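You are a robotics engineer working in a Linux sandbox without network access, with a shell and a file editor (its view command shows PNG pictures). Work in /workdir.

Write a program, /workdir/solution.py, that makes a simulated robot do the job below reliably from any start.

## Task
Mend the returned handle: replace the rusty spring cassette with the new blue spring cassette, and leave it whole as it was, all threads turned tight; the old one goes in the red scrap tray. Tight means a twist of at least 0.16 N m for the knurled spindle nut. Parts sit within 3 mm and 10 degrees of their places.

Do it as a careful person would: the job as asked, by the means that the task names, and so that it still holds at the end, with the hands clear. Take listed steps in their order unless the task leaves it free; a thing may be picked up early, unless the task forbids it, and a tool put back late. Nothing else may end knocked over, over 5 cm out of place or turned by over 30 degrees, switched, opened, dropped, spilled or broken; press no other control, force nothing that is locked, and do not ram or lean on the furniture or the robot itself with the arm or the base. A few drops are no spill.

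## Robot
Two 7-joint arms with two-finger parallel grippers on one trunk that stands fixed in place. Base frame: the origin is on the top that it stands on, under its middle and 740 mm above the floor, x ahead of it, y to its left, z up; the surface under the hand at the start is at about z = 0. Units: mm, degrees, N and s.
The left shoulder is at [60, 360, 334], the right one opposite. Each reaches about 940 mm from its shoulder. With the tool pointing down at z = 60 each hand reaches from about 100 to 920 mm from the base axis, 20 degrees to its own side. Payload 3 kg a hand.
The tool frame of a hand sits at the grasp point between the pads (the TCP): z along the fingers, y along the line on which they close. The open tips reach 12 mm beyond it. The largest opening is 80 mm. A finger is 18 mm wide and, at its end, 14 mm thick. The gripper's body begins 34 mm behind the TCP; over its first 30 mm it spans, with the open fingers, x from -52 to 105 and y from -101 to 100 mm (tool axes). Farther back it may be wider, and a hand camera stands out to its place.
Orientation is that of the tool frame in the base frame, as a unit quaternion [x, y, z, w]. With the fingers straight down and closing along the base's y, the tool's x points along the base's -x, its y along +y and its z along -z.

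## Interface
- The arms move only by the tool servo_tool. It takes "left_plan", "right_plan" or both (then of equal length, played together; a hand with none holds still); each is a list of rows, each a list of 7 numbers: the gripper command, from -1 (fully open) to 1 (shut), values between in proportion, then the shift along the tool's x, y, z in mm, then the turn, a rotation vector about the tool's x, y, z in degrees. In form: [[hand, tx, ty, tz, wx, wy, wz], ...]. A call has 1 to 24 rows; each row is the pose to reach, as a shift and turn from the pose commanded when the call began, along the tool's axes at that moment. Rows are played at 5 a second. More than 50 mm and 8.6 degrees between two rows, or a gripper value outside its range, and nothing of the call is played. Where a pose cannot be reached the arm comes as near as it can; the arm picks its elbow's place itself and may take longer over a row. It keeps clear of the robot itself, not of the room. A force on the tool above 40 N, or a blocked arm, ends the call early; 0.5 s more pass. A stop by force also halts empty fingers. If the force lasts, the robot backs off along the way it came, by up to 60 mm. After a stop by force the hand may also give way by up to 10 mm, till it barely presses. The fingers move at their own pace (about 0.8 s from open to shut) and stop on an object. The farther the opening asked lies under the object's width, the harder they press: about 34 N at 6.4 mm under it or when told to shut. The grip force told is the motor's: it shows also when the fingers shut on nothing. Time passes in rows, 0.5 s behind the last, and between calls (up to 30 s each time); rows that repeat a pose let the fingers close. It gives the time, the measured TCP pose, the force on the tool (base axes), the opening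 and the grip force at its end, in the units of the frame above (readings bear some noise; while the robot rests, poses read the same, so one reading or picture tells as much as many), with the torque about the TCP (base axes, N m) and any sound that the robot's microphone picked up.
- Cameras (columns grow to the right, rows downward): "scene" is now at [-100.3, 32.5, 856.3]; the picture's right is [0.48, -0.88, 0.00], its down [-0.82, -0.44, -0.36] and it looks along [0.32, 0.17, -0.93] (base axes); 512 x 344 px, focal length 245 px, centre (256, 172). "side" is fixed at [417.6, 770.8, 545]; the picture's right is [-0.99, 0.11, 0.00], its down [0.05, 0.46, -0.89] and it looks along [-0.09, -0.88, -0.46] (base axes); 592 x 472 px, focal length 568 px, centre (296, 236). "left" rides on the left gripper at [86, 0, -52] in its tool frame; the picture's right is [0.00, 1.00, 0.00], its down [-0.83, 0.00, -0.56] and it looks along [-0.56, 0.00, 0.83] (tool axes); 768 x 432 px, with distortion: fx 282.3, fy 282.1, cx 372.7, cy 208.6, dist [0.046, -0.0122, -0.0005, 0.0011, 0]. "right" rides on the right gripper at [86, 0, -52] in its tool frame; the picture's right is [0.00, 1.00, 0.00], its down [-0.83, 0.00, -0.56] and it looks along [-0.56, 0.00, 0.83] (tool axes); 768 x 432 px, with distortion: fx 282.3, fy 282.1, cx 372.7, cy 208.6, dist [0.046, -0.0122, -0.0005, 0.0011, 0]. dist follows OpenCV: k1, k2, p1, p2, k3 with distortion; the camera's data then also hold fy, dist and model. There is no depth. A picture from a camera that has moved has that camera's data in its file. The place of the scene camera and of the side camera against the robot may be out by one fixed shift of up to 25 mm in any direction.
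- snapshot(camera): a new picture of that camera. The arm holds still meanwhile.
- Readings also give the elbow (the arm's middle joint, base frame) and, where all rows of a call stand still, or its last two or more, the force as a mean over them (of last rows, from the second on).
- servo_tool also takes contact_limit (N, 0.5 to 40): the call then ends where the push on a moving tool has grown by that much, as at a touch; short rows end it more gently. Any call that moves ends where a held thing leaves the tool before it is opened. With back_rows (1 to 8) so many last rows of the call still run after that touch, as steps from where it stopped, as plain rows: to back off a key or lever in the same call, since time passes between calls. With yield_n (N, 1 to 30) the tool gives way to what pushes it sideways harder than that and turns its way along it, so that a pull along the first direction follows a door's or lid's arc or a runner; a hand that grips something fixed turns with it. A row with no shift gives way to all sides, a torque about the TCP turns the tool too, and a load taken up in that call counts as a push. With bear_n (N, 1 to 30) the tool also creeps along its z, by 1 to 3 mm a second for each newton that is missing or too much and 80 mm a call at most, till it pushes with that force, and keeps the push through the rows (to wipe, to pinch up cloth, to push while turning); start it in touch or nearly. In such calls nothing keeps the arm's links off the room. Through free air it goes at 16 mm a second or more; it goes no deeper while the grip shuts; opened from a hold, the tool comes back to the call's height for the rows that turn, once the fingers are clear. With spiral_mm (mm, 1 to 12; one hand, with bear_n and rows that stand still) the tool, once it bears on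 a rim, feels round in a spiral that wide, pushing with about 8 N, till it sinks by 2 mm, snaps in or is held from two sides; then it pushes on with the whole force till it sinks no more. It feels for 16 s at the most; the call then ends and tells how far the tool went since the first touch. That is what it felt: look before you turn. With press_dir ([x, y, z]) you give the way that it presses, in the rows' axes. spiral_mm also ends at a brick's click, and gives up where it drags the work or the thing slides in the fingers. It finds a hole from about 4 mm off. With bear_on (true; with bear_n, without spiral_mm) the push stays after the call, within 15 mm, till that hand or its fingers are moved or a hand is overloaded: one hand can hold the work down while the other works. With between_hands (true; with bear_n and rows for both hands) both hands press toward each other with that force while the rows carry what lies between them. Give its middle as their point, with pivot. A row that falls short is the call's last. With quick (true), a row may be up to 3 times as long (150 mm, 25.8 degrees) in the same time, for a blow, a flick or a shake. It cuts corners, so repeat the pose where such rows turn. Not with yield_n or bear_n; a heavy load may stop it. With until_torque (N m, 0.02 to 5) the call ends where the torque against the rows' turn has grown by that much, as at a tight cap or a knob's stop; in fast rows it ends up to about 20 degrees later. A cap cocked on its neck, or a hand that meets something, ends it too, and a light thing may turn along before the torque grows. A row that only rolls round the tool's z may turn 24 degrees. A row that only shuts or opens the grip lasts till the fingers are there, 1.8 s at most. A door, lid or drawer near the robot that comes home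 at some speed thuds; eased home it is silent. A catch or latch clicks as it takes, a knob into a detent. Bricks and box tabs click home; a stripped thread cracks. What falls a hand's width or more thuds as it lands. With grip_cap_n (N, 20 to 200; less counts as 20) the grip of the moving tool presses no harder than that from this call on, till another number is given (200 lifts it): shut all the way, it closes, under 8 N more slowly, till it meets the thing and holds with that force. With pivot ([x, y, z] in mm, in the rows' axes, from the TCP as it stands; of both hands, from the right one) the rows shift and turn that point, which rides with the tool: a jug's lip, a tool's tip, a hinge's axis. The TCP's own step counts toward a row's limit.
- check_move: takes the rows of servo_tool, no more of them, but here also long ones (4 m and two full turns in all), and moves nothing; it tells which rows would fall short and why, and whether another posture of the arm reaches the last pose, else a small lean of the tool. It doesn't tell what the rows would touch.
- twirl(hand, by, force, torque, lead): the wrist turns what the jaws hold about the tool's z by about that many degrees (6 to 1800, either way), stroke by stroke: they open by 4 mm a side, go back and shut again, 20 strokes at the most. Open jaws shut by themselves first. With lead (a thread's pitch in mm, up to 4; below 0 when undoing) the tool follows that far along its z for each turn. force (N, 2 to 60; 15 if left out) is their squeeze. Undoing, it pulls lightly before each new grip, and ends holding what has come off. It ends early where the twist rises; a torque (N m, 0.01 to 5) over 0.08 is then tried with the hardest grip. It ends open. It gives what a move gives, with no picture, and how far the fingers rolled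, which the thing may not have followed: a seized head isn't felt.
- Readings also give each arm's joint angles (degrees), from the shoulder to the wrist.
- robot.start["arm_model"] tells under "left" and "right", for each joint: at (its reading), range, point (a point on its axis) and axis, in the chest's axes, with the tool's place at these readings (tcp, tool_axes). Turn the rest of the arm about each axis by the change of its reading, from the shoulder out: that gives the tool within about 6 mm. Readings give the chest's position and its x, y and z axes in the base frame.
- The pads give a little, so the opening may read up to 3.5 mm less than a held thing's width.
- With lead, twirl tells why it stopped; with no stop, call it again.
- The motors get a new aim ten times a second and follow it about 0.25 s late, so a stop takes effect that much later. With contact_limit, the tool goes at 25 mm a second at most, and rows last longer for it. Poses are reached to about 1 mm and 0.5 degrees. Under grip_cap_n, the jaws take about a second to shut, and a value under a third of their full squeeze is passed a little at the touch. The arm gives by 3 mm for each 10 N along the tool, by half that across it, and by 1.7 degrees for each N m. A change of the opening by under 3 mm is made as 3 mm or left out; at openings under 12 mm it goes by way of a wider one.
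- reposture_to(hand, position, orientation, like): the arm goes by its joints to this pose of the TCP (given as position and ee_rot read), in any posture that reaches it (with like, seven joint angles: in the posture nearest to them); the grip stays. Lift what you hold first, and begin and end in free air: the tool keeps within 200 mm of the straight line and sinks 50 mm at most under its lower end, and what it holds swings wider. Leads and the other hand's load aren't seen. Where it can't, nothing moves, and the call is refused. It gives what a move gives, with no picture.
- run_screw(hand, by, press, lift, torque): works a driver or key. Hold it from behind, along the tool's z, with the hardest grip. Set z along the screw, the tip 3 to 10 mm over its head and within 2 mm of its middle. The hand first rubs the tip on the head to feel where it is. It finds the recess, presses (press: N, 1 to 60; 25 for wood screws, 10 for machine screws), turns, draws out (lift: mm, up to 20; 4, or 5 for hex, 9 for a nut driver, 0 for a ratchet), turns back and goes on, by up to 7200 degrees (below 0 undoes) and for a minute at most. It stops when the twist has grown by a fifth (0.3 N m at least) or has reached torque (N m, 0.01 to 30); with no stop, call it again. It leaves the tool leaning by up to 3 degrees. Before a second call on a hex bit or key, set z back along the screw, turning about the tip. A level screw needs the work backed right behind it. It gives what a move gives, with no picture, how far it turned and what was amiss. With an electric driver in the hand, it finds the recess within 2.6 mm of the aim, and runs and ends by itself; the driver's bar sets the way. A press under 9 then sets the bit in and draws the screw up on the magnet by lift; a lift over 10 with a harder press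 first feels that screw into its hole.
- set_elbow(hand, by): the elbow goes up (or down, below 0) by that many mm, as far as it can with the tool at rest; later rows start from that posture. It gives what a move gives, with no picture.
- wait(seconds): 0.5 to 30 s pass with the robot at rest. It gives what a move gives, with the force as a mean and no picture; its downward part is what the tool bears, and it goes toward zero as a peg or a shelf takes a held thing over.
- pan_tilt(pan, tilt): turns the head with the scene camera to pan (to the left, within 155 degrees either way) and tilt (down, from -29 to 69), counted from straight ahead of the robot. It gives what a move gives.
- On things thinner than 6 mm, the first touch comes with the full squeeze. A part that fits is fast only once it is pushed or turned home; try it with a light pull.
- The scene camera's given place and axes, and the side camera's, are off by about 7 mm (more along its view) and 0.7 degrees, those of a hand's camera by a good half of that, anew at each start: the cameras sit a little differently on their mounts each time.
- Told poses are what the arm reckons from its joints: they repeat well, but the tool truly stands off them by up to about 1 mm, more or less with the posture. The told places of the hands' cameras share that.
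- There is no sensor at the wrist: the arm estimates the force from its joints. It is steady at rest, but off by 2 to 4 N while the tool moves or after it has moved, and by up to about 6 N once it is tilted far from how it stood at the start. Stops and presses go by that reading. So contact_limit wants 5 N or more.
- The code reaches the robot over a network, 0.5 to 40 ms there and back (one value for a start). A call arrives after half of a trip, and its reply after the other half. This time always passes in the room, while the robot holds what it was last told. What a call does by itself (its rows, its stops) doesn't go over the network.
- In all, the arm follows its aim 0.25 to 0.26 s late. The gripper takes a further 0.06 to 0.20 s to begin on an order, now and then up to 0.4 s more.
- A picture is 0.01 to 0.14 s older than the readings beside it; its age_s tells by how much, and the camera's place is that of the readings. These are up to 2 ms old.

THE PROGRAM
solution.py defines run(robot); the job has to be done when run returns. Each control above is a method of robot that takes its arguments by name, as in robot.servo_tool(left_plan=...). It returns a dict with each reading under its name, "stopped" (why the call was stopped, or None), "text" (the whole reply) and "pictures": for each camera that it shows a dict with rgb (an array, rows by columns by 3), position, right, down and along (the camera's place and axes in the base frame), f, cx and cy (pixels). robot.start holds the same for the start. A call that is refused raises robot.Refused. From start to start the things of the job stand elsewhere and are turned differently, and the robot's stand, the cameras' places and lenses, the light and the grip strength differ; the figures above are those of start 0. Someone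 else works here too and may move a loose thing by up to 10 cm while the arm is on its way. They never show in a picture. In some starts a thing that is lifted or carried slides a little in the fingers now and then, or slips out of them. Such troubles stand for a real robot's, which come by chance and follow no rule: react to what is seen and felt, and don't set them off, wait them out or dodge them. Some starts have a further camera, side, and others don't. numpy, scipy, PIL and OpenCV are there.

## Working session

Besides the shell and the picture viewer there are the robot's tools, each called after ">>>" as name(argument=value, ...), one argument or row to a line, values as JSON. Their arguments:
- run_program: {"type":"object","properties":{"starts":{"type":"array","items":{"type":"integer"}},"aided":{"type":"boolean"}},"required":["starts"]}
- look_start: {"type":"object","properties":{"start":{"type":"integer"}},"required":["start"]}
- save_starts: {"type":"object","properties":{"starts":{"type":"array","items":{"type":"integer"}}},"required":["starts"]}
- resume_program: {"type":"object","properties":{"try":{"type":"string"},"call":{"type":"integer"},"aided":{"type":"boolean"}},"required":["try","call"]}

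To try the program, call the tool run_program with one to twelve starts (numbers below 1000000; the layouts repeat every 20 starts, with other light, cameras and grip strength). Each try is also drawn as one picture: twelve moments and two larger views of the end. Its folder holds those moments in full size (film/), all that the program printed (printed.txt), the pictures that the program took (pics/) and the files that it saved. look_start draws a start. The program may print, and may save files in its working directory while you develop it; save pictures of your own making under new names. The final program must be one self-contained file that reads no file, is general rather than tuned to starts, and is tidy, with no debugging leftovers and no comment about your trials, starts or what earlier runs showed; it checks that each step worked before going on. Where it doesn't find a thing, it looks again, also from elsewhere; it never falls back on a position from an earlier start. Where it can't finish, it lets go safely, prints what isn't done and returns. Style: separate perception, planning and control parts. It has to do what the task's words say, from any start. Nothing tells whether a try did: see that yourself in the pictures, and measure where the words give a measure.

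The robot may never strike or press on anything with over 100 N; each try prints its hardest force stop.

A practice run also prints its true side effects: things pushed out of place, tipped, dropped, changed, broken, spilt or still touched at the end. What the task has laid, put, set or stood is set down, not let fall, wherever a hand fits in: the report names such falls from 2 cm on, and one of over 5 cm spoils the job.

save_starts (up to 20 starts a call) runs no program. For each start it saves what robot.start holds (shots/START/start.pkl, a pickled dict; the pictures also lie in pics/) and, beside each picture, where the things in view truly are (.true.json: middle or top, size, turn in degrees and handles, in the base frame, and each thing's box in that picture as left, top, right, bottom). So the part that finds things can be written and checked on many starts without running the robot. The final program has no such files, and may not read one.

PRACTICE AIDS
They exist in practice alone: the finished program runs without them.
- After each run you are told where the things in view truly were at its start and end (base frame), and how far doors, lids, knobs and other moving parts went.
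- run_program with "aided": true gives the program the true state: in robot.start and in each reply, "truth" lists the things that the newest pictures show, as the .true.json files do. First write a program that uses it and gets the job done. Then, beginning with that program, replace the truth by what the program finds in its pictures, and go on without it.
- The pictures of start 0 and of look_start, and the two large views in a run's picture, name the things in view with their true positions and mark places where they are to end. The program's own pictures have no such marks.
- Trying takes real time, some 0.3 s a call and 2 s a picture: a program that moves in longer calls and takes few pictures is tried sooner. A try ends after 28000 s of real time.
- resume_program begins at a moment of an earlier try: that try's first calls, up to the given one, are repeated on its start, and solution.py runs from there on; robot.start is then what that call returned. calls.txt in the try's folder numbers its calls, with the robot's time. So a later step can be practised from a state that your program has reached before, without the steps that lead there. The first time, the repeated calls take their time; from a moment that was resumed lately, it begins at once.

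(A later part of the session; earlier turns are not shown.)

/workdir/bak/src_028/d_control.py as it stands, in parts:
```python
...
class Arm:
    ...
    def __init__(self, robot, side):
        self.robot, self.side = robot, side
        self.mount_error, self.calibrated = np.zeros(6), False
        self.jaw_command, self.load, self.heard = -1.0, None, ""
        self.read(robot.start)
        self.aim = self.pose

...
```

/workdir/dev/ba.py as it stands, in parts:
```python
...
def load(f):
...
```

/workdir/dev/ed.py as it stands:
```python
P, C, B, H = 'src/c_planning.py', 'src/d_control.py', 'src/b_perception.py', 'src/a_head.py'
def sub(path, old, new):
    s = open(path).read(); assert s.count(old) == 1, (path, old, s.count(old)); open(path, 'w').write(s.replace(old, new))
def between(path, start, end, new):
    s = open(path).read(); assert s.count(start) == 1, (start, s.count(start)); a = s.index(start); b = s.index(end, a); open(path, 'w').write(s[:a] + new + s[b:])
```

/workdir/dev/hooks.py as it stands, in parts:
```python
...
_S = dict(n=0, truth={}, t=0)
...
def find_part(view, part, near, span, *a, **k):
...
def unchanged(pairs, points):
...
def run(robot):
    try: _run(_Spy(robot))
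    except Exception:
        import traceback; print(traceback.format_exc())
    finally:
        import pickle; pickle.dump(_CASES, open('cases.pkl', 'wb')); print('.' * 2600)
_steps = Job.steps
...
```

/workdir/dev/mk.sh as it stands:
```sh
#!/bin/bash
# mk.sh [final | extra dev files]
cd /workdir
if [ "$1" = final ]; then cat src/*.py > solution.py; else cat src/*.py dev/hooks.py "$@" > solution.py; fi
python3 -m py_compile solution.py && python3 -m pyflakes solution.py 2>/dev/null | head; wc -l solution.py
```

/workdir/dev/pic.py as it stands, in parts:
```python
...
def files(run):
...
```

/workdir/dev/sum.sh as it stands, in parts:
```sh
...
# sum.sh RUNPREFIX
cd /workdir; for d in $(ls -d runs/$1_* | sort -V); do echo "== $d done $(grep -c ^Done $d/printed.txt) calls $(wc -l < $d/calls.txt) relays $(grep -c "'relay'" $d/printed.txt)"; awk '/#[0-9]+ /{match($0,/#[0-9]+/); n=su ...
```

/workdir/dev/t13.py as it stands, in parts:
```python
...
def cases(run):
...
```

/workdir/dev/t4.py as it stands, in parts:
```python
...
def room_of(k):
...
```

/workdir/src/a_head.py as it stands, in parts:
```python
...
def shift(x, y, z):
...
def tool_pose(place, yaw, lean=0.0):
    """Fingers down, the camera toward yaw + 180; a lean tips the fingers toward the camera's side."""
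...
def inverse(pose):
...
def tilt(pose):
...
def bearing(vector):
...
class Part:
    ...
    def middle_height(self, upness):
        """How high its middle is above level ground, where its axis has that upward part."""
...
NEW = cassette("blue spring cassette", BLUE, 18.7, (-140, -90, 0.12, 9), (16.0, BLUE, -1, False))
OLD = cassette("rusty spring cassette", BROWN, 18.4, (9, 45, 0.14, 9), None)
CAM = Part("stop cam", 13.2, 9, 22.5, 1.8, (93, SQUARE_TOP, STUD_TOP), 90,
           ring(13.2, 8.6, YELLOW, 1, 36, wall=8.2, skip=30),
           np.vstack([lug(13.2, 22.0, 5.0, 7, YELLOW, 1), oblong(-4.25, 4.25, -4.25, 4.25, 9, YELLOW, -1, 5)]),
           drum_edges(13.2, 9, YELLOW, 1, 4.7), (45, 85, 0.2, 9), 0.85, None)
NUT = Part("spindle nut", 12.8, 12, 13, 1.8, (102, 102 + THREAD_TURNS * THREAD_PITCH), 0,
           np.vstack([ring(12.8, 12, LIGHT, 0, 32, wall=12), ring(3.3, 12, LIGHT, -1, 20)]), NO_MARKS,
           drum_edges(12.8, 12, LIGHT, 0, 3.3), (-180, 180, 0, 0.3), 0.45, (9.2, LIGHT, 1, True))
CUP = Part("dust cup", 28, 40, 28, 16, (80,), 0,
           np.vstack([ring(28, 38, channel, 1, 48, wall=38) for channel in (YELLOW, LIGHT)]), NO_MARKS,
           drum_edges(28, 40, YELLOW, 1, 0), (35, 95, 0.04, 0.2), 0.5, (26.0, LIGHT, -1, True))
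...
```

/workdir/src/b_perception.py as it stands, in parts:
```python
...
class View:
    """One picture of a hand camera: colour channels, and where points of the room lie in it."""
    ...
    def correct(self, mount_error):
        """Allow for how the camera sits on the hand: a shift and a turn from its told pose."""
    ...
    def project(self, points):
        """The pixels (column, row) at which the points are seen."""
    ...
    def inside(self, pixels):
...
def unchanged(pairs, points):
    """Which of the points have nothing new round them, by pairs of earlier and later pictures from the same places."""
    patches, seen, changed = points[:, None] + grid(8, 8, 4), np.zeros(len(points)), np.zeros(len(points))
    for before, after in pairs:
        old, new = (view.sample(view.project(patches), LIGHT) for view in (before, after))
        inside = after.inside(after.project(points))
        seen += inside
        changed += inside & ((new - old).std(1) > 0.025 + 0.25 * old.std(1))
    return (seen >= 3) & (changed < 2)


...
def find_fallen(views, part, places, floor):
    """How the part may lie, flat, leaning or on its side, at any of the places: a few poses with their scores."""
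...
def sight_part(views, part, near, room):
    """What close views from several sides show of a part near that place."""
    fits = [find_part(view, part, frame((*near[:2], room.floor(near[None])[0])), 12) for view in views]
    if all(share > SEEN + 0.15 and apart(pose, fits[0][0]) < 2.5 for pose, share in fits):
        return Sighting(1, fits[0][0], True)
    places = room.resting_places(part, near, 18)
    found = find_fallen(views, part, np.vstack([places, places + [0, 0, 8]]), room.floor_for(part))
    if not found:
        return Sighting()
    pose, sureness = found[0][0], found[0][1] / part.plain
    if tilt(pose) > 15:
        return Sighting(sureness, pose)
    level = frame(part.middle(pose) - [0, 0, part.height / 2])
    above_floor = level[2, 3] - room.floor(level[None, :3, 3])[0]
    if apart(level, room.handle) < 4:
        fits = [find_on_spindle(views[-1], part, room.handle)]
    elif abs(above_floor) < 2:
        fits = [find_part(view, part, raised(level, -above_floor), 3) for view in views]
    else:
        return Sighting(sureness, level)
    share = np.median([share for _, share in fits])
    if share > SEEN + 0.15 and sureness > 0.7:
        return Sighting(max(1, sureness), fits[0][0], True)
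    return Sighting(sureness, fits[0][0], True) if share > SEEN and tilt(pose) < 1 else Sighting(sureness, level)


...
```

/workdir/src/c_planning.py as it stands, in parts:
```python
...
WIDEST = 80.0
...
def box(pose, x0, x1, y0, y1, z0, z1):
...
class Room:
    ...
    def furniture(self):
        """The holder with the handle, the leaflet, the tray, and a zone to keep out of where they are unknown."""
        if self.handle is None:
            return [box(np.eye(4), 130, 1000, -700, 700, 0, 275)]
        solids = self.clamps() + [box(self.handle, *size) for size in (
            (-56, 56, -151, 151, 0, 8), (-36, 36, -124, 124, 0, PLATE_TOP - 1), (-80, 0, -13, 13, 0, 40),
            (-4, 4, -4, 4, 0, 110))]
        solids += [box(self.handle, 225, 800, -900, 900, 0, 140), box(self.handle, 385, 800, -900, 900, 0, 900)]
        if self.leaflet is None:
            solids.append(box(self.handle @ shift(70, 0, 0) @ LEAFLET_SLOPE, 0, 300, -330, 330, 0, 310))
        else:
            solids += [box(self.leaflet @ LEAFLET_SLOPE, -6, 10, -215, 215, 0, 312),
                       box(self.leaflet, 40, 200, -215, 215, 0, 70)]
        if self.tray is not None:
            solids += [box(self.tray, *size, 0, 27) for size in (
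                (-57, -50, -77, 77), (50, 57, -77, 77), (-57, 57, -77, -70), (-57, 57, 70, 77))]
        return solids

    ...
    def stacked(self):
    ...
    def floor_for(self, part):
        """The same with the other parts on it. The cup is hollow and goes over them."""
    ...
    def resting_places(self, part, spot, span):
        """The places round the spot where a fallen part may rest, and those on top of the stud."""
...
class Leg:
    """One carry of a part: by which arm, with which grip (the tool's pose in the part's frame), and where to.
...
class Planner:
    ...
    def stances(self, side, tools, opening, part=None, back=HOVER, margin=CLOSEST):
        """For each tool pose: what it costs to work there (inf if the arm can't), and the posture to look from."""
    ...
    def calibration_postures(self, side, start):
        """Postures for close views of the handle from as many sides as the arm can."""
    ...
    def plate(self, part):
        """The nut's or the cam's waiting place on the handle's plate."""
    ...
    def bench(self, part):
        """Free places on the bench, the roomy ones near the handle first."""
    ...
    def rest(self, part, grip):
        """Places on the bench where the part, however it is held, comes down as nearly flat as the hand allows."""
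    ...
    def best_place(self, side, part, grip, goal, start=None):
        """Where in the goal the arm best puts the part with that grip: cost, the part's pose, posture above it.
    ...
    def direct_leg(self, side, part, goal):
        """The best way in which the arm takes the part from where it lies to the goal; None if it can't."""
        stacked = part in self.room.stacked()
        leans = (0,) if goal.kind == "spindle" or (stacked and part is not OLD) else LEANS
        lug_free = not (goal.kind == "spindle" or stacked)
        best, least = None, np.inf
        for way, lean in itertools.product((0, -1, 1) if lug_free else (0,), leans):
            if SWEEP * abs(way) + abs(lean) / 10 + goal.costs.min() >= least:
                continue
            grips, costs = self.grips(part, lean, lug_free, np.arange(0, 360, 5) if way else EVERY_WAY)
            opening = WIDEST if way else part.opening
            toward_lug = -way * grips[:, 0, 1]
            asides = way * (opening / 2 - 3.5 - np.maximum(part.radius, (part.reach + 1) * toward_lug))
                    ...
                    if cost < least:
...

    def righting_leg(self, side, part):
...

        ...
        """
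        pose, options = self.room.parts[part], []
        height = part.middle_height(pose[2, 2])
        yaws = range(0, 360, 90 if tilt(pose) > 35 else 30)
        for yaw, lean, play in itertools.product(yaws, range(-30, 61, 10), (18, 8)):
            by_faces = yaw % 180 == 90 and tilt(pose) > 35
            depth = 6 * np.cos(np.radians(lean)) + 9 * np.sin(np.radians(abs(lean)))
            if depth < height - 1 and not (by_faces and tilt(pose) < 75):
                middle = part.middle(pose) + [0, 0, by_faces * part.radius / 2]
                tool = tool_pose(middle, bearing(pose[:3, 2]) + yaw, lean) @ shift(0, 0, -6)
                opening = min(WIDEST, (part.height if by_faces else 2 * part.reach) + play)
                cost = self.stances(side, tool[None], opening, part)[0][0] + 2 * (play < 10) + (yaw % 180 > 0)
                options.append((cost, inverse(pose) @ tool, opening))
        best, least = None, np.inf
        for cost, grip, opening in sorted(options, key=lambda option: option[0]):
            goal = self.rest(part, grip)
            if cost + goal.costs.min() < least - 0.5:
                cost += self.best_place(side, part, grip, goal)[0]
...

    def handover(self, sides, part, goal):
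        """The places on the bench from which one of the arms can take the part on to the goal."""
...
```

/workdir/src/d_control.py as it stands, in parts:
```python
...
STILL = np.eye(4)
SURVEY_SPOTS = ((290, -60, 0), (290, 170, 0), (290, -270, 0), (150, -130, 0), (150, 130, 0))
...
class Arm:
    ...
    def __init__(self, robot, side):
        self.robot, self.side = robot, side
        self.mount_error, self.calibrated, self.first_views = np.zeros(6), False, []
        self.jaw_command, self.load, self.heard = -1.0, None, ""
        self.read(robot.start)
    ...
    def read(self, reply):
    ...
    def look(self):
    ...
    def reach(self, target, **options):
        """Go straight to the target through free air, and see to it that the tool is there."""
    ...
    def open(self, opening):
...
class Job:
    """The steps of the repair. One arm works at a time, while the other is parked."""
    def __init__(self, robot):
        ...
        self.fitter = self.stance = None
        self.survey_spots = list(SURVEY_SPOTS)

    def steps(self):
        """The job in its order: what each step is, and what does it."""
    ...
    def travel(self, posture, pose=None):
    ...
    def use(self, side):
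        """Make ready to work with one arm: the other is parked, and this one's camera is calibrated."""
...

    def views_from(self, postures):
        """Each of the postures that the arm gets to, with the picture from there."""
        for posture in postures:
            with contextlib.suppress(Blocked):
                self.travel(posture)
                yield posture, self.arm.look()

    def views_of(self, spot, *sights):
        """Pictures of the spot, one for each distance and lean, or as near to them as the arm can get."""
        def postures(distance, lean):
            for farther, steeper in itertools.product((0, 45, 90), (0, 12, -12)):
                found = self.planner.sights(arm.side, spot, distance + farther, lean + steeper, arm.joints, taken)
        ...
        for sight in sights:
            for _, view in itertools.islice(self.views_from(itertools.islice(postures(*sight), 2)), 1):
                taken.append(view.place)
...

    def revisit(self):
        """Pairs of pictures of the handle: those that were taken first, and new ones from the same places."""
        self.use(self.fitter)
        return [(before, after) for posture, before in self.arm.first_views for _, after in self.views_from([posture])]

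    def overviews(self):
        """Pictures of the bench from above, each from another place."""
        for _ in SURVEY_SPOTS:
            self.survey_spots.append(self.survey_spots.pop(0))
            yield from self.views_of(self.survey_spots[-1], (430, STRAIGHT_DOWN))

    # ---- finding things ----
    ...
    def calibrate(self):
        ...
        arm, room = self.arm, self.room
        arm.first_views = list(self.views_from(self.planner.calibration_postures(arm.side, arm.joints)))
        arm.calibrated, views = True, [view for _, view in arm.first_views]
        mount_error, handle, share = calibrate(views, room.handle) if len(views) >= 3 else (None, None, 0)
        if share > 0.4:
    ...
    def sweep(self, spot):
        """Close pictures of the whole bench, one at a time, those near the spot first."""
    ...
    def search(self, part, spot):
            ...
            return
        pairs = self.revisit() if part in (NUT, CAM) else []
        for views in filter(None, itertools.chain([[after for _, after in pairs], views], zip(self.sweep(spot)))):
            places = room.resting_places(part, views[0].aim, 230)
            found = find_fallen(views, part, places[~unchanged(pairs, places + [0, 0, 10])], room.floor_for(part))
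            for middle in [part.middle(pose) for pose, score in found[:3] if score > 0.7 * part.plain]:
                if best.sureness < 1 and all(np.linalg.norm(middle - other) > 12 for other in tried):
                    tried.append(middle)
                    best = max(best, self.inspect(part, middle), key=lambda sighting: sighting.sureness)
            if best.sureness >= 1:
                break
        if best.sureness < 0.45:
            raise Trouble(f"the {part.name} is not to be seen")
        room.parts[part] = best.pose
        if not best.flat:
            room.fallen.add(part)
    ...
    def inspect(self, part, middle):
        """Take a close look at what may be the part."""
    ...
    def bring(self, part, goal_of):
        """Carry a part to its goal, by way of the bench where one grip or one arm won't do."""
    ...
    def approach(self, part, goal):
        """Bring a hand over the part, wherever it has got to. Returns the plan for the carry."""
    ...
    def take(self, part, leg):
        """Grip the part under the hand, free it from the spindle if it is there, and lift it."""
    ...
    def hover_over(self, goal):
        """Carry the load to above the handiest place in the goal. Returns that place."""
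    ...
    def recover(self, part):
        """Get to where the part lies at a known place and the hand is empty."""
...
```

```bash
cd /workdir && cp -r src bak/src_040 && python3 - <<'EOF'
exec(open('dev/ed.py').read())
sub(P, '''        solids += [box(self.handle, 225, 800, -900, 900, 0, 140), box(self.handle, 385, 800, -900, 900, 0, 900)]
''', '''        solids += [box(self.handle, *size) for size in (
            (225, 800, -900, -380, 0, 140), (225, 800, 285, 900, 0, 140), (385, 800, -900, 900, 0, 900))]
''')
sub(P, '''        """The holder with the handle, the leaflet, the tray, and a zone to keep out of where they are unknown."""
''', '''        """The holder with the handle, the leaflet and the tray, and zones to keep out of for all else."""
''')
between(P, '''        pose, options = self.room.parts[part], []
''', '''        best, least = None, np.inf
        for cost, grip, opening in sorted''', '''        pose, options = self.room.parts[part], []
        height, axis = part.middle_height(pose[2, 2]), bearing(pose[:3, 2])
        leans = np.arange(-30, 61, 5)
        leans = leans[6 * np.cos(np.radians(leans)) + 9 * np.sin(np.radians(abs(leans))) < height - 1]
        for yaw, play in itertools.product(range(0, 360, 90 if tilt(pose) > 35 else 30), (18, 8)):
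            by_faces = yaw % 180 == 90 and tilt(pose) > 35
            if by_faces and tilt(pose) < 75 or not len(leans):
                continue
            middle = part.middle(pose) + [0, 0, by_faces * part.radius / 2]
            askews = (0, -10, 10, -20, 20) if by_faces and play > 10 else (0,)
            ways = np.array(list(itertools.product(askews, leans)))
            tools = np.array([tool_pose(middle, axis + yaw + askew, lean) @ shift(0, 0, -6) for askew, lean in ways])
            opening = min(WIDEST, (part.height if by_faces else 2 * part.reach) + play)
            costs = self.stances(side, tools, opening, part)[0] + 2 * (play < 10) + (yaw % 180 > 0)
            options += zip(costs + np.abs(ways[:, 0]) / 10, inverse(pose) @ tools, itertools.repeat(opening))
''')
EOF
python3 dev/t43.py 0 1 2 4 6 8 10 & python3 dev/t43.py 11 12 13 14 16 17 18; wait
```

```text
0 .#. .#. .#. .#. .#.  gap 188 dy 16
11 ... ... ... .#. .#.  gap 159 dy 63
1 .#. ... ... ... .#.  gap 144 dy 40
12 .#. .#. .#. ... .#.  gap 181 dy 2
2 .#. ... ... ... ...  gap 95 dy -66
13 .#. ... .#. .#. .#.  gap 186 dy -22
Still running in the background as job /tmp/bash_jobs.1000/5e494596f182 (pid 8988).
```

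```bash
cd /workdir; cat /tmp/bash_jobs.1000/5e494596f182/stdout; cat /tmp/bash_jobs.1000/5e494596f182/rc 2>/dev/null; ps aux | grep t43 | head; grep -n "def righting_leg" -A34 src/c_planning.py
```

```text
0 .#. .#. .#. .#. .#.  gap 188 dy 16
11 ... ... ... .#. .#.  gap 159 dy 63
1 .#. ... ... ... .#.  gap 144 dy 40
12 .#. .#. .#. ... .#.  gap 181 dy 2
2 .#. ... ... ... ...  gap 95 dy -66
13 .#. ... .#. .#. .#.  gap 186 dy -22
4 .#. ... ... ... .#.  gap 141 dy -15
14 .#. .#. .#. .#. .#.  gap 207 dy -72
6 .#. ... ... ... ...  gap 108 dy 13
agent     9017  0.0  0.0   4320  2648 ?        S    08:18   0:00 grep t43
459:    def righting_leg(self, side, part):
460-        """The best way in which the arm lays down a part that leans or stands on its rim; None if it can't.
461-
462-        The jaws go across its width, so that the hand can tip it; where they don't fit in, across its faces.
463-        """
464-        pose, options = self.room.parts[part], []
465-        height, axis = part.middle_height(pose[2, 2]), bearing(pose[:3, 2])
466-        leans = np.arange(-30, 61, 5)
467-        leans = leans[6 * np.cos(np.radians(leans)) + 9 * np.sin(np.radians(abs(leans))) < height - 1]
468-        for yaw, play in itertools.product(range(0, 360, 90 if tilt(pose) > 35 else 30), (18, 8)):
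469-            by_faces = yaw % 180 == 90 and tilt(pose) > 35
470-            if by_faces and tilt(pose) < 75 or not len(leans):
471-                continue
472-            middle = part.middle(pose) + [0, 0, by_faces * part.radius / 2]
473-            askews = (0, -10, 10, -20, 20) if by_faces and play > 10 else (0,)
474-            ways = np.array(list(itertools.product(askews, leans)))
475-            tools = np.array([tool_pose(middle, axis + yaw + askew, lean) @ shift(0, 0, -6) for askew, lean in ways])
476-            opening = min(WIDEST, (part.height if by_faces else 2 * part.reach) + play)
477-            costs = self.stances(side, tools, opening, part)[0] + 2 * (play < 10) + (yaw % 180 > 0)
478-            options += zip(costs + np.abs(ways[:, 0]) / 10, inverse(pose) @ tools, itertools.repeat(opening))
479-        best, least = None, np.inf
480-        for cost, grip, opening in sorted(options, key=lambda option: option[0]):
481-            goal = self.rest(part, grip)
482-            if cost + goal.costs.min() < least - 0.5:
483-                cost += self.best_place(side, part, grip, goal)[0]
484-                if cost < least:
485-                    best, least = Leg(side, grip, 0.0, opening, goal, cost), cost
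486-        return best
487-
488-    def handover(self, sides, part, goal):
489-        """The places on the bench from which one of the arms can take the part on to the goal."""
490-        grips, grip_costs = self.grips(part)
491-        bench, onward = self.bench(part), np.inf
492-        for side in sides:
493-            costs = grip_costs + [self.best_place(side, part, grip, goal)[0] for grip in grips]
```

```bash
cd /workdir && kill -- -$(cat /tmp/bash_jobs.1000/5e494596f182/pid); python3 - <<'EOF'
exec(open('dev/ed.py').read())
between(P, '''    def righting_leg(self, side, part):
''', '''    def handover(self, sides''', '''    def fallen_grips(self, part):
        """Sets of tool poses at a part that leans or stands on its rim, with their costs and the jaws' opening.

        The jaws go across its width, so that the hand can tip it; where they don't fit in, across its faces.
        There they may be a little askew and off its middle.
        """
        pose, leans = self.room.parts[part], np.arange(-30, 61, 5)
        depths = 6 * np.cos(np.radians(leans)) + 9 * np.sin(np.radians(abs(leans)))
        leans = leans[depths < part.middle_height(pose[2, 2]) - 1]
        for yaw, play in itertools.product(range(0, 360, 90 if tilt(pose) > 35 else 30), (18, 8)):
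            by_faces = yaw % 180 == 90 and tilt(pose) > 35
            askews = (0, -10, 10, -20, 20) if by_faces and play > 10 else (0,)
            ways = np.array(list(itertools.product(leans, askews, (0, -6, 6) if by_faces else (0,))))
            if len(ways) and (tilt(pose) >= 75 or not by_faces):
                tools = [tool_pose(part.middle(pose), bearing(pose[:3, 2]) + yaw + askew, lean)
                         @ shift(aside, 0, -6 - by_faces * part.radius / 2) for lean, askew, aside in ways]
                costs = np.abs(ways) @ [0, 0.1, 0.2] + 2 * (play < 10) + (yaw % 180 > 0)
                yield np.array(tools), costs, min(WIDEST, (part.height if by_faces else 2 * part.reach) + play)

    def righting_leg(self, side, part):
        """The best way in which the arm lays down a part that leans or stands on its rim; None if it can't."""
        options, best, least = [], None, np.inf
        for tools, costs, opening in self.fallen_grips(part):
            costs = costs + self.stances(side, tools, opening, part)[0]
            options += [(cost, tool, opening) for cost, tool in zip(costs, tools) if np.isfinite(cost)]
        for cost, tool, opening in sorted(options, key=lambda option: option[0])[:60]:
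            grip = inverse(self.room.parts[part]) @ tool
            goal = self.rest(part, grip)
            if cost + goal.costs.min() < least - 0.5:
                cost += self.best_place(side, part, grip, goal)[0]
                if cost < least:
                    best, least = Leg(side, grip, 0.0, opening, goal, cost), cost
        return best

''')
EOF
(timeout 500 python3 dev/t43.py 0 1 2 4 8 & timeout 500 python3 dev/t43.py 11 12 13 14 17; wait)
```

```text
11 ... ... ... ### ###  gap 159 dy 63
0 ### ### ### ### ###  gap 188 dy 16
12 ### ### ### ... ###  gap 181 dy 2
1 ### ##. ... ... ###  gap 144 dy 40
13 ### ### ### ### ###  gap 186 dy -22
2 ### ... ... ... ...  gap 95 dy -66
4 ### ... ... ... ###  gap 141 dy -15
14 ### ### ### ### ###  gap 207 dy -72
17 ### ... ... ... ###  gap 152 dy 9
0.72 2.6673861440022786
8 ### ### ### ### ###  gap 215 dy -84
0.6266666666666667 2.81819003423055
```

```bash
cd /workdir && cat > dev/t44.py <<'EOF'
import sys; sys.path.insert(0,'/workdir/dev')
exec(open('/workdir/dev/t4.py').read().split("if __name__")[0]); from pic import files
PARTS={p.name:p for p in (NEW,OLD,CAM,NUT,CUP)}
st,room=room_of(0)
for run in sys.argv[1:]:
    F=files(run)
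    for c in pickle.load(open(f'runs/{run}/cases.pkl','rb')):
        if 'nut' not in c['part'] or c['true'] is None or c['true']['centre'][2]>30: continue
        room.handle,room.tray,room.leaflet=c['handle'],c['tray'],c['leaflet']; room.parts={PARTS[n]:q for n,q in c['parts'].items()}
        t=np.array(c['true']['centre'],float)
        for n,me in c['views'][:1 if c['close'] else 5]:
            v=View(load(F[n]),me)
            if not v.inside(v.project(t)) or np.abs(v.aim-t)[:2].max()>230: continue
            pl=room.resting_places(NUT,v.aim,230); found=find_fallen([v],NUT,pl,room.floor_for(NUT))
            print(run,n,'d%.0f'%np.linalg.norm(v.place-t),' '.join('%s%.2f/%.0f'%('*'*int(np.linalg.norm(NUT.middle(p)-t)<10),s,NUT.middle(p)[2]) for p,s in found),flush=True)
EOF
timeout 550 python3 dev/t44.py 040_start4 039_start93 & timeout 550 python3 dev/t44.py 033_start14 033_start3 033_start7 033_start17 033_start0 033_start10; wait
```

```text
040_start4 278 d243 0.81/86 *0.73/14 0.63/14 0.53/13 0.52/94 0.52/91 0.51/21 0.46/21 0.45/86 0.38/106 0.38/21 0.34/106 0.33/93 0.28/13 0.28/109 0.14/46 0.11/46 0.00/108
033_start14 75 d350 0.64/17 0.63/13 0.62/17 0.61/14 0.61/21 0.60/87 0.59/14 0.59/10 0.58/86 0.57/110 0.56/116 0.54/13 0.54/86 0.54/26 0.46/99 0.45/110 0.44/99 0.44/99 0.25/18 0.23/13 0.20/53 0.20/53
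040_start4 288 d348 0.78/14 0.66/21 0.65/16 0.62/13 0.62/86 0.61/14 0.59/94 0.58/88 0.56/93 0.55/21 0.55/104 0.50/116 0.50/101 0.50/114 0.48/53 0.42/51 0.37/13 0.36/113
033_start14 77 d371 0.75/14 0.67/14 0.60/94 0.58/14 0.57/86 0.57/22 0.52/107 0.49/14 0.49/115 0.48/18 0.44/93 0.43/93 0.42/26 0.41/21 0.39/106 0.39/13 0.36/106 0.31/116 0.23/54 0.21/13 0.17/46
040_start4 320 d327 0.64/14 0.61/14 0.60/6 0.56/17 0.55/21 0.52/87 0.49/112 0.47/115 0.47/113 0.43/99 0.41/86 0.39/93 0.37/21 0.32/115 0.32/106 0.25/54 0.19/53 0.17/46
033_start14 79 d360 0.65/94 *0.63/13 0.62/93 0.61/123 0.60/12 0.60/124 0.57/116 0.56/18 0.55/14 0.54/14 0.54/113 0.54/10 0.53/113 0.51/14 0.51/123 0.46/106 0.40/53 0.38/53 0.31/53 0.30/17 0.26/17
040_start4 341 d268 0.72/13 0.56/22 0.55/123 0.55/123 0.55/14 0.55/13 0.54/86 0.52/87 0.52/123 0.52/86 0.47/116 0.46/6 0.44/18 0.43/106 0.41/106 0.37/14 0.25/53 0.19/53
039_start93 202 d196 0.89/12 *0.75/13 0.71/14 0.58/22 0.48/21 0.40/14 0.35/93 0.26/14 0.26/14
033_start14 83 d309 *0.84/14 0.76/123 0.76/123 0.66/22 0.65/14 0.65/94 0.65/124 0.64/124 0.62/14 0.61/94 0.57/13 0.54/86 0.51/17 0.41/115 0.40/13 0.39/106 0.32/13 0.28/26
033_start14 87 d195 0.64/12 0.48/13 0.45/13 0.44/13 0.37/13 0.33/20 0.29/54 0.27/6 0.22/17 0.19/53
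033_start14 71 d413 0.65/18 0.64/10 0.63/14 0.61/101 0.61/100 0.60/100 0.60/14 0.60/100 0.59/100 0.55/93 0.55/86 0.54/13 0.54/90 0.48/26 0.47/13 0.45/13 0.39/108 0.29/17 0.27/10 0.26/6 0.22/53 0.17/46
033_start14 73 d465 0.66/14 0.61/22 0.61/94 0.61/13 0.57/14 0.56/10 0.56/18 0.55/17 0.55/21 0.52/89 0.50/112 0.50/111 0.50/111 0.49/93 0.42/108 0.42/108 0.41/124 0.36/54 0.35/53 0.29/53 0.14/13
033_start14 116 d370 0.73/108 0.72/89 0.68/102 0.68/100 0.67/102 0.66/101 *0.65/13 0.63/102 0.61/26 0.60/14 0.59/14 0.58/13 0.58/14 0.57/86 0.55/13 0.54/24 0.53/27 0.50/13 0.47/88 0.36/11 0.32/13 0.29/54 0.27/10 0.20/10
033_start14 122 d287 0.72/14 0.69/17 0.64/17 0.62/13 0.61/94 0.61/14 0.59/90 0.58/15 0.57/17 0.57/106 0.52/124 0.51/116 0.51/93 0.50/123 0.49/10 0.48/13 0.48/110 0.37/106 0.33/9 0.19/46 0.18/53
033_start14 124 d333 0.71/99 0.71/110 0.71/99 0.70/99 0.68/19 0.66/112 0.65/22 0.65/112 0.64/92 0.63/17 0.61/20 0.59/14 0.58/14 0.58/12 0.55/93 0.54/27 0.54/26 0.41/93 0.27/46 0.22/46 0.12/46
033_start14 130 d366 0.81/110 0.71/10 0.71/108 0.70/108 0.69/102 0.68/17 0.67/88 0.67/16 0.64/14 0.63/100 *0.62/13 0.59/86 0.59/86 0.53/21 0.52/99 0.49/25 0.38/13 0.33/12 0.25/53 0.24/17 0.23/17 0.19/53 0.17/13
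033_start14 136 d388 0.66/91 0.65/20 0.61/11 0.59/13 0.59/26 0.58/100 *0.57/13 0.56/14 0.56/14 0.55/27 0.54/102 0.54/86 0.51/27 0.49/86 0.33/99 0.29/54 0.23/53
033_start14 144 d259 0.72/12 0.68/90 *0.58/13 0.58/13 0.57/123 0.57/90 0.54/94 0.53/113 0.53/112 0.53/17 0.52/104 0.48/14 0.37/115 0.37/106 0.36/21
033_start14 228 d291 *0.65/14 0.61/22 0.60/27 0.58/94 0.56/21 0.53/21 0.53/14 0.52/94 0.44/94 0.43/94 0.41/19 0.39/94 0.30/13 0.29/13 0.19/93
033_start14 253 d334 0.64/7 0.62/19 0.60/94 0.56/14 0.49/14 0.47/22 0.42/18 0.39/6 0.39/86 0.37/21 0.36/13 0.35/13 0.34/10 0.25/86 0.20/6
033_start14 335 d265 0.51/22 0.51/20 0.49/22 0.43/14 0.40/17 0.40/13 0.40/14 0.39/21 0.37/13 0.34/17 0.28/18 0.25/46 0.19/53
033_start7 215 d338 *0.76/10 0.66/100 0.66/100 0.66/100 0.64/90 0.63/18 0.62/14 0.62/17 0.61/21 0.60/14 0.59/16 0.55/108 0.54/86 0.54/13 0.52/86 0.47/99 0.47/99 0.43/52 0.41/53 0.33/53
033_start7 218 d314 *0.79/10 0.71/12 0.62/14 0.61/94 0.58/92 0.56/22 0.55/11 0.55/123 0.54/21 0.53/123 0.49/103 0.49/116 0.47/94 0.44/102 0.40/108 0.36/17 0.34/18 0.31/18
033_start7 223 d342 0.64/93 0.63/22 0.60/94 0.59/14 0.59/22 0.56/14 0.52/13 0.52/107 0.51/21 0.51/107 0.50/93 0.40/115 0.40/115 0.40/53 0.40/53 0.38/106 0.24/115 0.24/53
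033_start7 225 d355 *0.67/6 0.64/94 0.63/22 0.62/22 0.61/18 0.60/13 0.57/88 0.57/13 0.56/88 0.50/116 0.48/53 0.47/14 0.46/104 0.45/115 0.45/107 0.43/107 0.41/103 0.38/17 0.37/17 0.21/53 0.20/53
033_start7 237 d192 *1.00/6 0.57/21 0.56/13 0.55/13 0.55/87 0.42/13 0.38/22 0.37/20 0.33/18
033_start17 232 d199 *1.00/6 0.51/21 0.47/14 0.42/22 0.37/21 0.35/13
033_start10 94 d191 *0.67/13 0.53/26 0.52/22 0.51/23 0.48/19 0.39/13 0.36/14 0.31/6 0.27/21
033_start10 140 d192 *1.00/6 0.48/21 0.47/21 0.40/13 0.36/13 0.28/23 0.28/26 0.17/6
033_start10 186 d192 *1.00/6 0.51/26 0.44/26 0.42/19 0.40/14 0.39/10 0.31/13 0.31/13
```

```bash
cd /workdir && python3 - <<'EOF'
exec(open('dev/ed.py').read())
sub(B, '''    return (seen >= 3) & (changed < 2)
''', '''    return changed < np.minimum(seen // 2, 2)
''')
sub(B, '''    pose, sureness = found[0][0], found[0][1] / part.plain
''', '''    pose, sureness = found[0][0], found[0][1] / part.plain
    if part is NUT:                             # face on it scores higher, and so does what looks like it
        sureness *= 1 - 0.2 * abs(pose[2, 2])
''')
sub(C, '''        self.mount_error, self.calibrated, self.first_views = np.zeros(6), False, []
''', '''        self.mount_error, self.calibrated = np.zeros(6), False
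''')
sub(C, '''        self.survey_spots = list(SURVEY_SPOTS)
''', '''        self.survey_spots = list(SURVEY_SPOTS)
        self.first_views = []           # side, posture and picture, from before any part is moved
''')
between(C, '''    def views_from(self, postures):
''', '''    def views_of(self''', '''    def views_from(self, postures):
        """The picture from each of the postures that the arm gets to."""
        for posture in postures:
            with contextlib.suppress(Blocked):
                self.travel(posture)
                view = self.arm.look()
                if self.surveying:
                    self.first_views.append((self.arm.side, posture, view))
                yield view

''')
sub(C, '''            for _, view in itertools.islice(self.views_from(''', '''            for view in itertools.islice(self.views_from(''')
between(C, '''    def revisit(self):
''', '''    def overviews(self''', '''    def revisit(self):
        """Pairs of pictures: those that were taken first, and new ones from the same places."""
        pairs = []
        for side, posture, before in self.first_views:
            self.use(side)
            self.arm.open(WIDEST)
            before.correct(self.arm.mount_error)
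            pairs += [(before, after) for after in self.views_from([posture])]
        return pairs

''')
sub(C, '''        self.first_views = []           # side, posture and picture, from before any part is moved
''', '''        self.surveying, self.first_views = True, []
''')
sub(C, '''        self.use(self.fitter)
        tries = [find_part(view, NEW''', '''        self.use(self.fitter)
        self.surveying = False
        tries = [find_part(view, NEW''')
sub(C, '''        arm.first_views = list(self.views_from(self.planner.calibration_postures(arm.side, arm.joints)))
        arm.calibrated, views = True, [view for _, view in arm.first_views]
''', '''        arm.calibrated, views = True, list(self.views_from(self.planner.calibration_postures(arm.side, arm.joints)))
''')
between(C, '''        pairs = self.revisit() if part in (NUT, CAM) else []
''', '''        if best.sureness < 0.45:''', '''        pairs = self.revisit() if part in (NUT, CAM) else []
        close = [after for _, after in pairs if np.linalg.norm(after.place - room.handle[:3, 3]) < 350]
        for views in filter(None, itertools.chain([close, views], zip(self.sweep(spot)))):
            places = room.resting_places(part, views[0].aim, 230)
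            found = find_fallen(views, part, places[~unchanged(pairs, places + [0, 0, 10])], room.floor_for(part))
            for middle in [part.middle(pose) for pose, score in found[:4] if score > 0.7 * part.plain]:
                if best.sureness < 1 and all(np.linalg.norm(middle - other) > 12 for other in tried):
                    tried.append(middle)
                    sighting = self.inspect(part, middle)
                    if sighting.sureness > best.sureness and not unchanged(pairs, part.middle(sighting.pose)[None])[0]:
                        best = sighting
            if best.sureness >= 1:
                break
''')
EOF
cat > dev/nutdrop.py <<'EOF'


# ---- dev: let the nut fall again and again ----
def _drop(self, rng):
    leg = self.approach(NUT, self.planner.bench(NUT) if NUT not in self.room.stacked() else self.planner.plate(NUT)); self.take(NUT, leg)
    arm = self.arm; self.hover_over(self.planner.plate(NUT))
    arm.reach(shift(rng.choice([-1, 1, 1]) * rng.uniform(20, 33), rng.uniform(-15, 10), rng.uniform(0, 12)) @ arm.aim)
    arm.open(NUT.opening); arm.play([STILL] * 10)
    h = self.room.handle[:3, 3]
    try: self.recover(NUT)
    finally:
        t = [t for n, t in _S['truth'].items() if 'nut' in n]
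        print('LANDED', t and ((np.array(t[0]['centre']) - h).round(), 'tilt', t[0]['tilt']), 'found', NUT in self.room.parts and ((NUT.middle(self.room.parts[NUT]) - h).round(), round(tilt(self.room.parts[NUT]))), 'leaflet', (self.room.leaflet[:2, 3] - h[:2]).round(), '#%d' % _S['n'])
    self.bring(NUT, self.planner.plate)
_steps3 = Job.steps
def _steps4(self):
    s = _steps3(self); rng = np.random.default_rng(int(abs(self.arms['left'].pose[:3, 3].sum()) * 1000))
    def drop():
        try: _drop(self, rng)
        except Mishap as m: print('The dev drop:', m, 'Trying again.'); self.recover(NUT); self.bring(NUT, self.planner.plate)
    return s[:3] + [('drop %d' % i, drop) for i in range(3)]
Job.steps = _steps4
EOF
sed -i "s/print('.' \* 2600)/print('.' * int(_S.get('pad', 2600)))/" dev/hooks.py; dev/mk.sh dev/nutdrop.py; python3 dev/unused.py; awk 'length>120' src/*.py
```

```text
2053 solution.py
arg tray _part
def __getattr__
nodoc _drop 10
nodoc __init__ 16
nodoc scores 9
nodoc __init__ 9
long search 29
nodoc __getattr__ 18
nodoc f 16
```

>>> run_program(
  starts=[4,8,12,13,14,18],
  aided=true,
)

```text
start 4: the program ran to its end; ended at 633 s after 272 calls; force stops 0; side effects: none; picture: runs/041_start4/film.png
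truly, at the start (base frame, mm): blue spring cassette middle [351.0, -225.0, 7.0], turned 161.0 degrees; dust cup middle [300.0, -20.0, 100.0], turned -90.0 degrees; red scrap tray top [290.0, 260.0, 4.0], turned -90.0 degrees; foam block middle [870.0, 340.0, 130.0]; returns carton middle [620.0, 410.0, 65.0], turned -88.0 degrees; test bin middle [620.0, -500.0, 38.0], turned -93.0 degrees; handle leaflet middle [537.0, -37.0, 133.0], turned -91.0 degrees; foam block middle [970.0, 340.0, 130.0]
truly, at the end (base frame, mm): blue spring cassette middle [351.0, -225.0, 7.0], turned 161.0 degrees; stop cam middle [300.0, -16.0, 98.0], turned -90.0 degrees; knurled spindle nut middle [300.0, 33.0, 86.0], turned -155.0 degrees; dust cup middle [140.0, -80.0, 20.0], turned -121.0 degrees; rusty spring cassette middle [300.0, -22.0, 87.0], turned -90.0 degrees; red scrap tray top [290.0, 260.0, 4.0], turned -90.0 degrees
..................................................................................................................................................................................................................................................................................................................................................................................................................................................................................................................................................................................................................................................................................................................................................................................................................................................................................................................................................................................................................................................................................................................................................................................................................................................................................................................................................................................................................................................................................................................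.................................................................................................................................................................................................................................................................................................................................................................................................................................................................................................................................................................................................................................................................................................................................................................................................................................................................................................................................................................................................................................................................................

start 8: the program ran to its end; ended at 683 s after 297 calls; force stops 0; side effects: none; picture: runs/041_start8/film.png
truly, at the start (base frame, mm): blue spring cassette middle [362.0, -179.0, 7.0], turned 12.0 degrees; dust cup middle [250.0, -70.0, 100.0], turned -90.0 degrees; red scrap tray top [240.0, 210.0, 4.0], turned -90.0 degrees; foam block middle [820.0, 290.0, 130.0]; test bin middle [570.0, -550.0, 38.0], turned -93.0 degrees; handle leaflet middle [561.0, -152.0, 133.0], turned -89.0 degrees; returns carton middle [570.0, 360.0, 65.0], turned -88.0 degrees; foam block middle [920.0, 290.0, 130.0]; open lock box middle [950.0, -30.0, 155.0], turned 90.0 degrees
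truly, at the end (base frame, mm): blue spring cassette middle [362.0, -179.0, 7.0], turned 12.0 degrees; stop cam middle [250.0, -66.0, 98.0], turned -90.0 degrees; knurled spindle nut middle [250.0, -15.0, 86.0], turned -165.0 degrees; dust cup middle [100.0, -160.0, 20.0], turned -150.0 degrees; rusty spring cassette middle [250.0, -73.0, 87.0], turned -90.0 degrees; red scrap tray top [240.0, 210.0, 4.0], turned -90.0 degrees; test bin middle [570.0, -550.0, 38.0], turned -93.0 degrees
................................................................................................................................................................................................................................................................................................................................................................................................................................................................................................................................................................................................................................................................................................................................................................................................................................................................................................................................................................................................................................................................................................................................................................................................................................................................................................................................................................................................................................................................................................................................................................................................................................................................................................................................................................................................................................................................................................................................................................................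...................................................................................................................................................................................................................................................................................................................................................................................................................................................................................................................................................................................................................

start 12: the program ran to its end; ended at 534 s after 205 calls; force stops 0; side effects: none; picture: runs/041_start12/film.png
truly, at the start (base frame, mm): blue spring cassette middle [396.0, 30.0, 7.0], turned 148.0 degrees; dust cup middle [300.0, -20.0, 100.0], turned -90.0 degrees; red scrap tray top [290.0, 260.0, 4.0], turned -90.0 degrees; handle leaflet middle [576.0, -1.0, 133.0], turned -80.0 degrees; returns carton middle [620.0, 410.0, 65.0], turned -88.0 degrees; foam block middle [870.0, 340.0, 130.0]; test bin middle [620.0, -500.0, 38.0], turned -93.0 degrees
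truly, at the end (base frame, mm): blue spring cassette middle [396.0, 30.0, 7.0], turned 148.0 degrees; stop cam middle [300.0, -16.0, 98.0], turned -90.0 degrees; knurled spindle nut middle [366.0, 27.0, 11.0], turned 62.0 degrees; dust cup middle [139.0, -79.0, 20.0], turned -90.0 degrees; rusty spring cassette middle [300.0, -23.0, 87.0], turned -90.0 degrees; red scrap tray top [290.0, 260.0, 4.0], turned -90.0 degrees
...................................................................................................................................................................................................................................................................................................................................................................................................................................................................................................................................................................................................................................................................................................................................................................................................................................................................................................................................................................................................................................................................................................................................................................................................................................................................................................................................................................................................................................................................................................................................................................................................................................................................................................................................................................................................................................................................................................................................................................................................................................................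................................................................................................................................................................................................................................................................................................................................................................................................................................................................................................................................................

start 13: the program ran to its end; ended at 680 s after 283 calls; force stops 0; side effects: none; picture: runs/041_start13/film.png
truly, at the start (base frame, mm): blue spring cassette middle [133.0, -135.0, 7.0], turned -4.0 degrees; dust cup middle [300.0, -120.0, 100.0], turned -90.0 degrees; red scrap tray top [290.0, 160.0, 4.0], turned -90.0 degrees; handle leaflet middle [582.0, -152.0, 133.0], turned -96.0 degrees; foam block middle [870.0, 240.0, 130.0]; returns carton middle [620.0, 310.0, 65.0], turned -88.0 degrees
truly, at the end (base frame, mm): blue spring cassette middle [133.0, -135.0, 7.0], turned -4.0 degrees; stop cam middle [300.0, -116.0, 98.0], turned -90.0 degrees; knurled spindle nut middle [412.0, -56.0, 6.0], turned 161.0 degrees; dust cup middle [420.0, 0.0, 20.0], turned -60.0 degrees; rusty spring cassette middle [300.0, -122.0, 87.0], turned -90.0 degrees; red scrap tray top [290.0, 160.0, 4.0], turned -90.0 degrees; test bin middle [620.0, -600.0, 38.0], turned -93.0 degrees
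................................................................................................................................................................................................................................................................................................................................................................................................................................................................................................................................................................................................................................................................................................................................................................................................................................................................................................................................................................................................................................................................................................................................................................................................................................................................................................................................................................................................................................................................................................................................................................................................................................................................................................................................................................................................................................................................................................................................................................................................................................................................................................................................................................................................................................................................................................................................................................................................................................................................................................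...................................................................................................

start 14: the program ran to its end; ended at 343 s after 101 calls; force stops 0; side effects: none; picture: runs/041_start14/film.png
truly, at the start (base frame, mm): blue spring cassette middle [250.0, -181.0, 7.0], turned -146.0 degrees; dust cup middle [250.0, 30.0, 100.0], turned -90.0 degrees; red scrap tray top [240.0, 310.0, 4.0], turned -90.0 degrees; returns carton middle [570.0, 460.0, 65.0], turned -88.0 degrees; handle leaflet middle [553.0, -47.0, 133.0], turned -93.0 degrees; foam block middle [820.0, 390.0, 130.0]; red scrap tray middle [240.0, 310.0, 13.0], turned -90.0 degrees; foam block middle [920.0, 390.0, 130.0]
truly, at the end (base frame, mm): blue spring cassette middle [250.0, -181.0, 7.0], turned -146.0 degrees; stop cam middle [250.0, 34.0, 97.0], turned -90.0 degrees; knurled spindle nut middle [262.0, 115.0, 89.0], turned -100.0 degrees; dust cup middle [100.0, 160.0, 20.0], turned 0.0 degrees; rusty spring cassette middle [250.0, 27.0, 87.0], turned -90.0 degrees; red scrap tray top [240.0, 310.0, 4.0], turned -90.0 degrees
...............................................................................................................................................................................................................................................................................................................................................................................................................................................................................................................................................................................................................................................................................................................................................................................................................................................................................................................................................................................................................................................................................................................................................................................................................................................................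....................................................................................................................................................................................................................................................................................................................................................................................................................................................................................................................................................................................................................................................................................................................................................................................................................................................................................................................................................................................................................................................................................................................................................................................................................................................................................................................................

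start 18: the program ran to its end; ended at 539 s after 212 calls; force stops 0; side effects: none; picture: runs/041_start18/film.png
truly, at the start (base frame, mm): blue spring cassette middle [359.0, -122.0, 7.0], turned -111.0 degrees; dust cup middle [250.0, -170.0, 100.0], turned -90.0 degrees; red scrap tray top [240.0, 110.0, 4.0], turned -90.0 degrees; foam block middle [820.0, 190.0, 130.0]; returns carton middle [570.0, 260.0, 65.0], turned -88.0 degrees; handle leaflet middle [531.0, -184.0, 133.0], turned -96.0 degrees; foam block middle [920.0, 190.0, 130.0]; test bin middle [570.0, -650.0, 38.0], turned -93.0 degrees; open lock box middle [950.0, -130.0, 155.0], turned 90.0 degrees
truly, at the end (base frame, mm): blue spring cassette middle [359.0, -122.0, 7.0], turned -111.0 degrees; stop cam middle [250.0, -166.0, 98.0], turned -90.0 degrees; knurled spindle nut middle [341.0, -95.0, 13.0], turned -110.0 degrees; dust cup middle [99.0, -160.0, 20.0], turned -120.0 degrees; rusty spring cassette middle [250.0, -173.0, 87.0], turned -90.0 degrees; red scrap tray top [240.0, 110.0, 4.0], turned -90.0 degrees; test bin middle [570.0, -650.0, 38.0], turned -93.0 degrees
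................................................................................................................................................................................................................................................................................................................................................................................................................................................................................................................................................................................................................................................................................................................................................................................................................................................................................................................................................................................................................................................................................................................................................................................................................................................................................................................................................................................................................................................................................................................................................................................................................................................................................................................................................................................................................................................................................................................................................................................................................................................................................................................................................................................................................................................................................................................................................................................................................................................................................................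...................................................................................................
```

```bash
cd /workdir && for s in 4 8 12 13 14 18; do echo == $s; awk '/#[0-9]+ /{match($0,/#[0-9]+/); n=substr($0,RSTART,RLENGTH)} /LANDED|INSPECT|Trying|Stopped|Traceback|REFUSED/{print n, $0}' runs/041_start$s/printed.txt | sed 's/array//g; s/spindle n//; s/  */ /g; s/| 0.*TRUE/TRUE/' | cut -c1-150; done
```

```text
== 4
#123 LANDED (([23., 50., 86.]), 'tilt', 0) found (([24., 51., 86.]), 0) leaflet [138. -19.] #123
#190 LANDED (([23., 44., 86.]), 'tilt', 0) found (([24., 44., 86.]), 0) leaflet [138. -19.] #190
#256 LANDED (([25., 57., 86.]), 'tilt', 0) found (([25., 57., 86.]), 0) leaflet [138. -19.] #256
== 8
#137 INSPECT 3 0.66 (274 -23 86) t0 b0 TRUE [274.0, -23.0, 86.0] y-179.0 t0
#137 LANDED (([25., 47., 86.]), 'tilt', 0) found (([24., 47., 86.]), 0) leaflet [224. -90.] #137
#210 LANDED (([27., 61., 86.]), 'tilt', 0) found (([27., 61., 86.]), 0) leaflet [224. -90.] #210
#229 The dev drop: it has slipped out of the fingers Trying again.
== 12
#126 LANDED (([-24., 50., 86.]), 'tilt', 0) found (([-24., 50., 86.]), 0) leaflet [183. 2.] #126
#199 INSPECT 3 0.78 (367 27 11) t23 b1 TRUE [366.0, 27.0, 11.0] y62.0 t154
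#199 LANDED (([66., 47., 11.]), 'tilt', 154) found (([67., 47., 11.]), 23) leaflet [183. 2.] #199
#199 Stopped: no arm can carry the ut to its place. Not done: drop 1; drop 2.
== 13
#133 INSPECT 3 0.69 (273 -60 86) t0 b0 TRUE [272.0, -60.0, 86.0] y161.0 t0
#133 LANDED (([-29., 60., 86.]), 'tilt', 0) found (([-29., 59., 86.]), 0) leaflet [189. -20.] #133
#207 INSPECT 3 0.64 (328 -76 86) t0 b0 TRUE [328.0, -76.0, 86.0] y162.0 t0
#207 LANDED (([27., 44., 86.]), 'tilt', 0) found (([27., 43., 86.]), 0) leaflet [189. -20.] #207
#279 INSPECT 3 0.83 (413 -57 6) t0 b0 TRUE [412.0, -56.0, 6.0] y161.0 t0
#279 LANDED (([111., 64., 6.]), 'tilt', 0) found (([112., 63., 6.]), 0) leaflet [189. -20.] #279
#279 Stopped: no arm can carry the ut to its place. Not done: drop 2.
== 14
#96 INSPECT 3 0.62 (261 114 86) t0 b0 TRUE [262.0, 115.0, 89.0] y-100.0 t166
#96 LANDED (([12., 85., 89.]), 'tilt', 166) found (([11., 83., 86.]), 0) leaflet [201. -71.] #96
#96 Stopped: no arm can carry the ut to its place. Not done: drop 0; drop 1; drop 2.
== 18
#126 INSPECT 3 0.64 (274 -119 86) t0 b0 TRUE [274.0, -119.0, 86.0] y-176.0 t0
#126 LANDED (([23., 51., 86.]), 'tilt', 0) found (([24., 51., 86.]), 0) leaflet [190. -1.] #126
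#206 INSPECT 3 0.56 (341 -95 13) t90 b161 TRUE [341.0, -95.0, 13.0] y-110.0 t90
#206 LANDED (([90., 75., 13.]), 'tilt', 90) found (([90., 75., 13.]), 90) leaflet [190. -1.] #206
#206 Stopped: no arm can carry the ut to its place. Not done: drop 1; drop 2.
```

```bash
cd /workdir && python3 dev/crop.py 4 4 45 041_start14:92,94,96:262,115,89 041_start12:199:366,27,11 2>&1 | tail -1; grep " look" runs/041_start14/printed.txt | tail -4 | cut -c1-20; grep " look" runs/041_start12/printed.txt | tail -3 | cut -c1-20;  grep " look" runs/041_start18/printed.txt | tail -3 | cut -c1-20
```

```text
KeyError: 92
   #88 look right {'
   #91 look right {'
   #94 look right {'
   #96 look right {'
   #190 look left {'
   #195 look left {'
   #199 look left {'
   #201 look left {'
   #204 look left {'
   #206 look left {'
```

```bash
cd /workdir && python3 dev/crop.py 6 2.5 50 041_start14:91,94,96:262,115,89 041_start12:190,195,199:366,27,11
```

```text
(no output)
```

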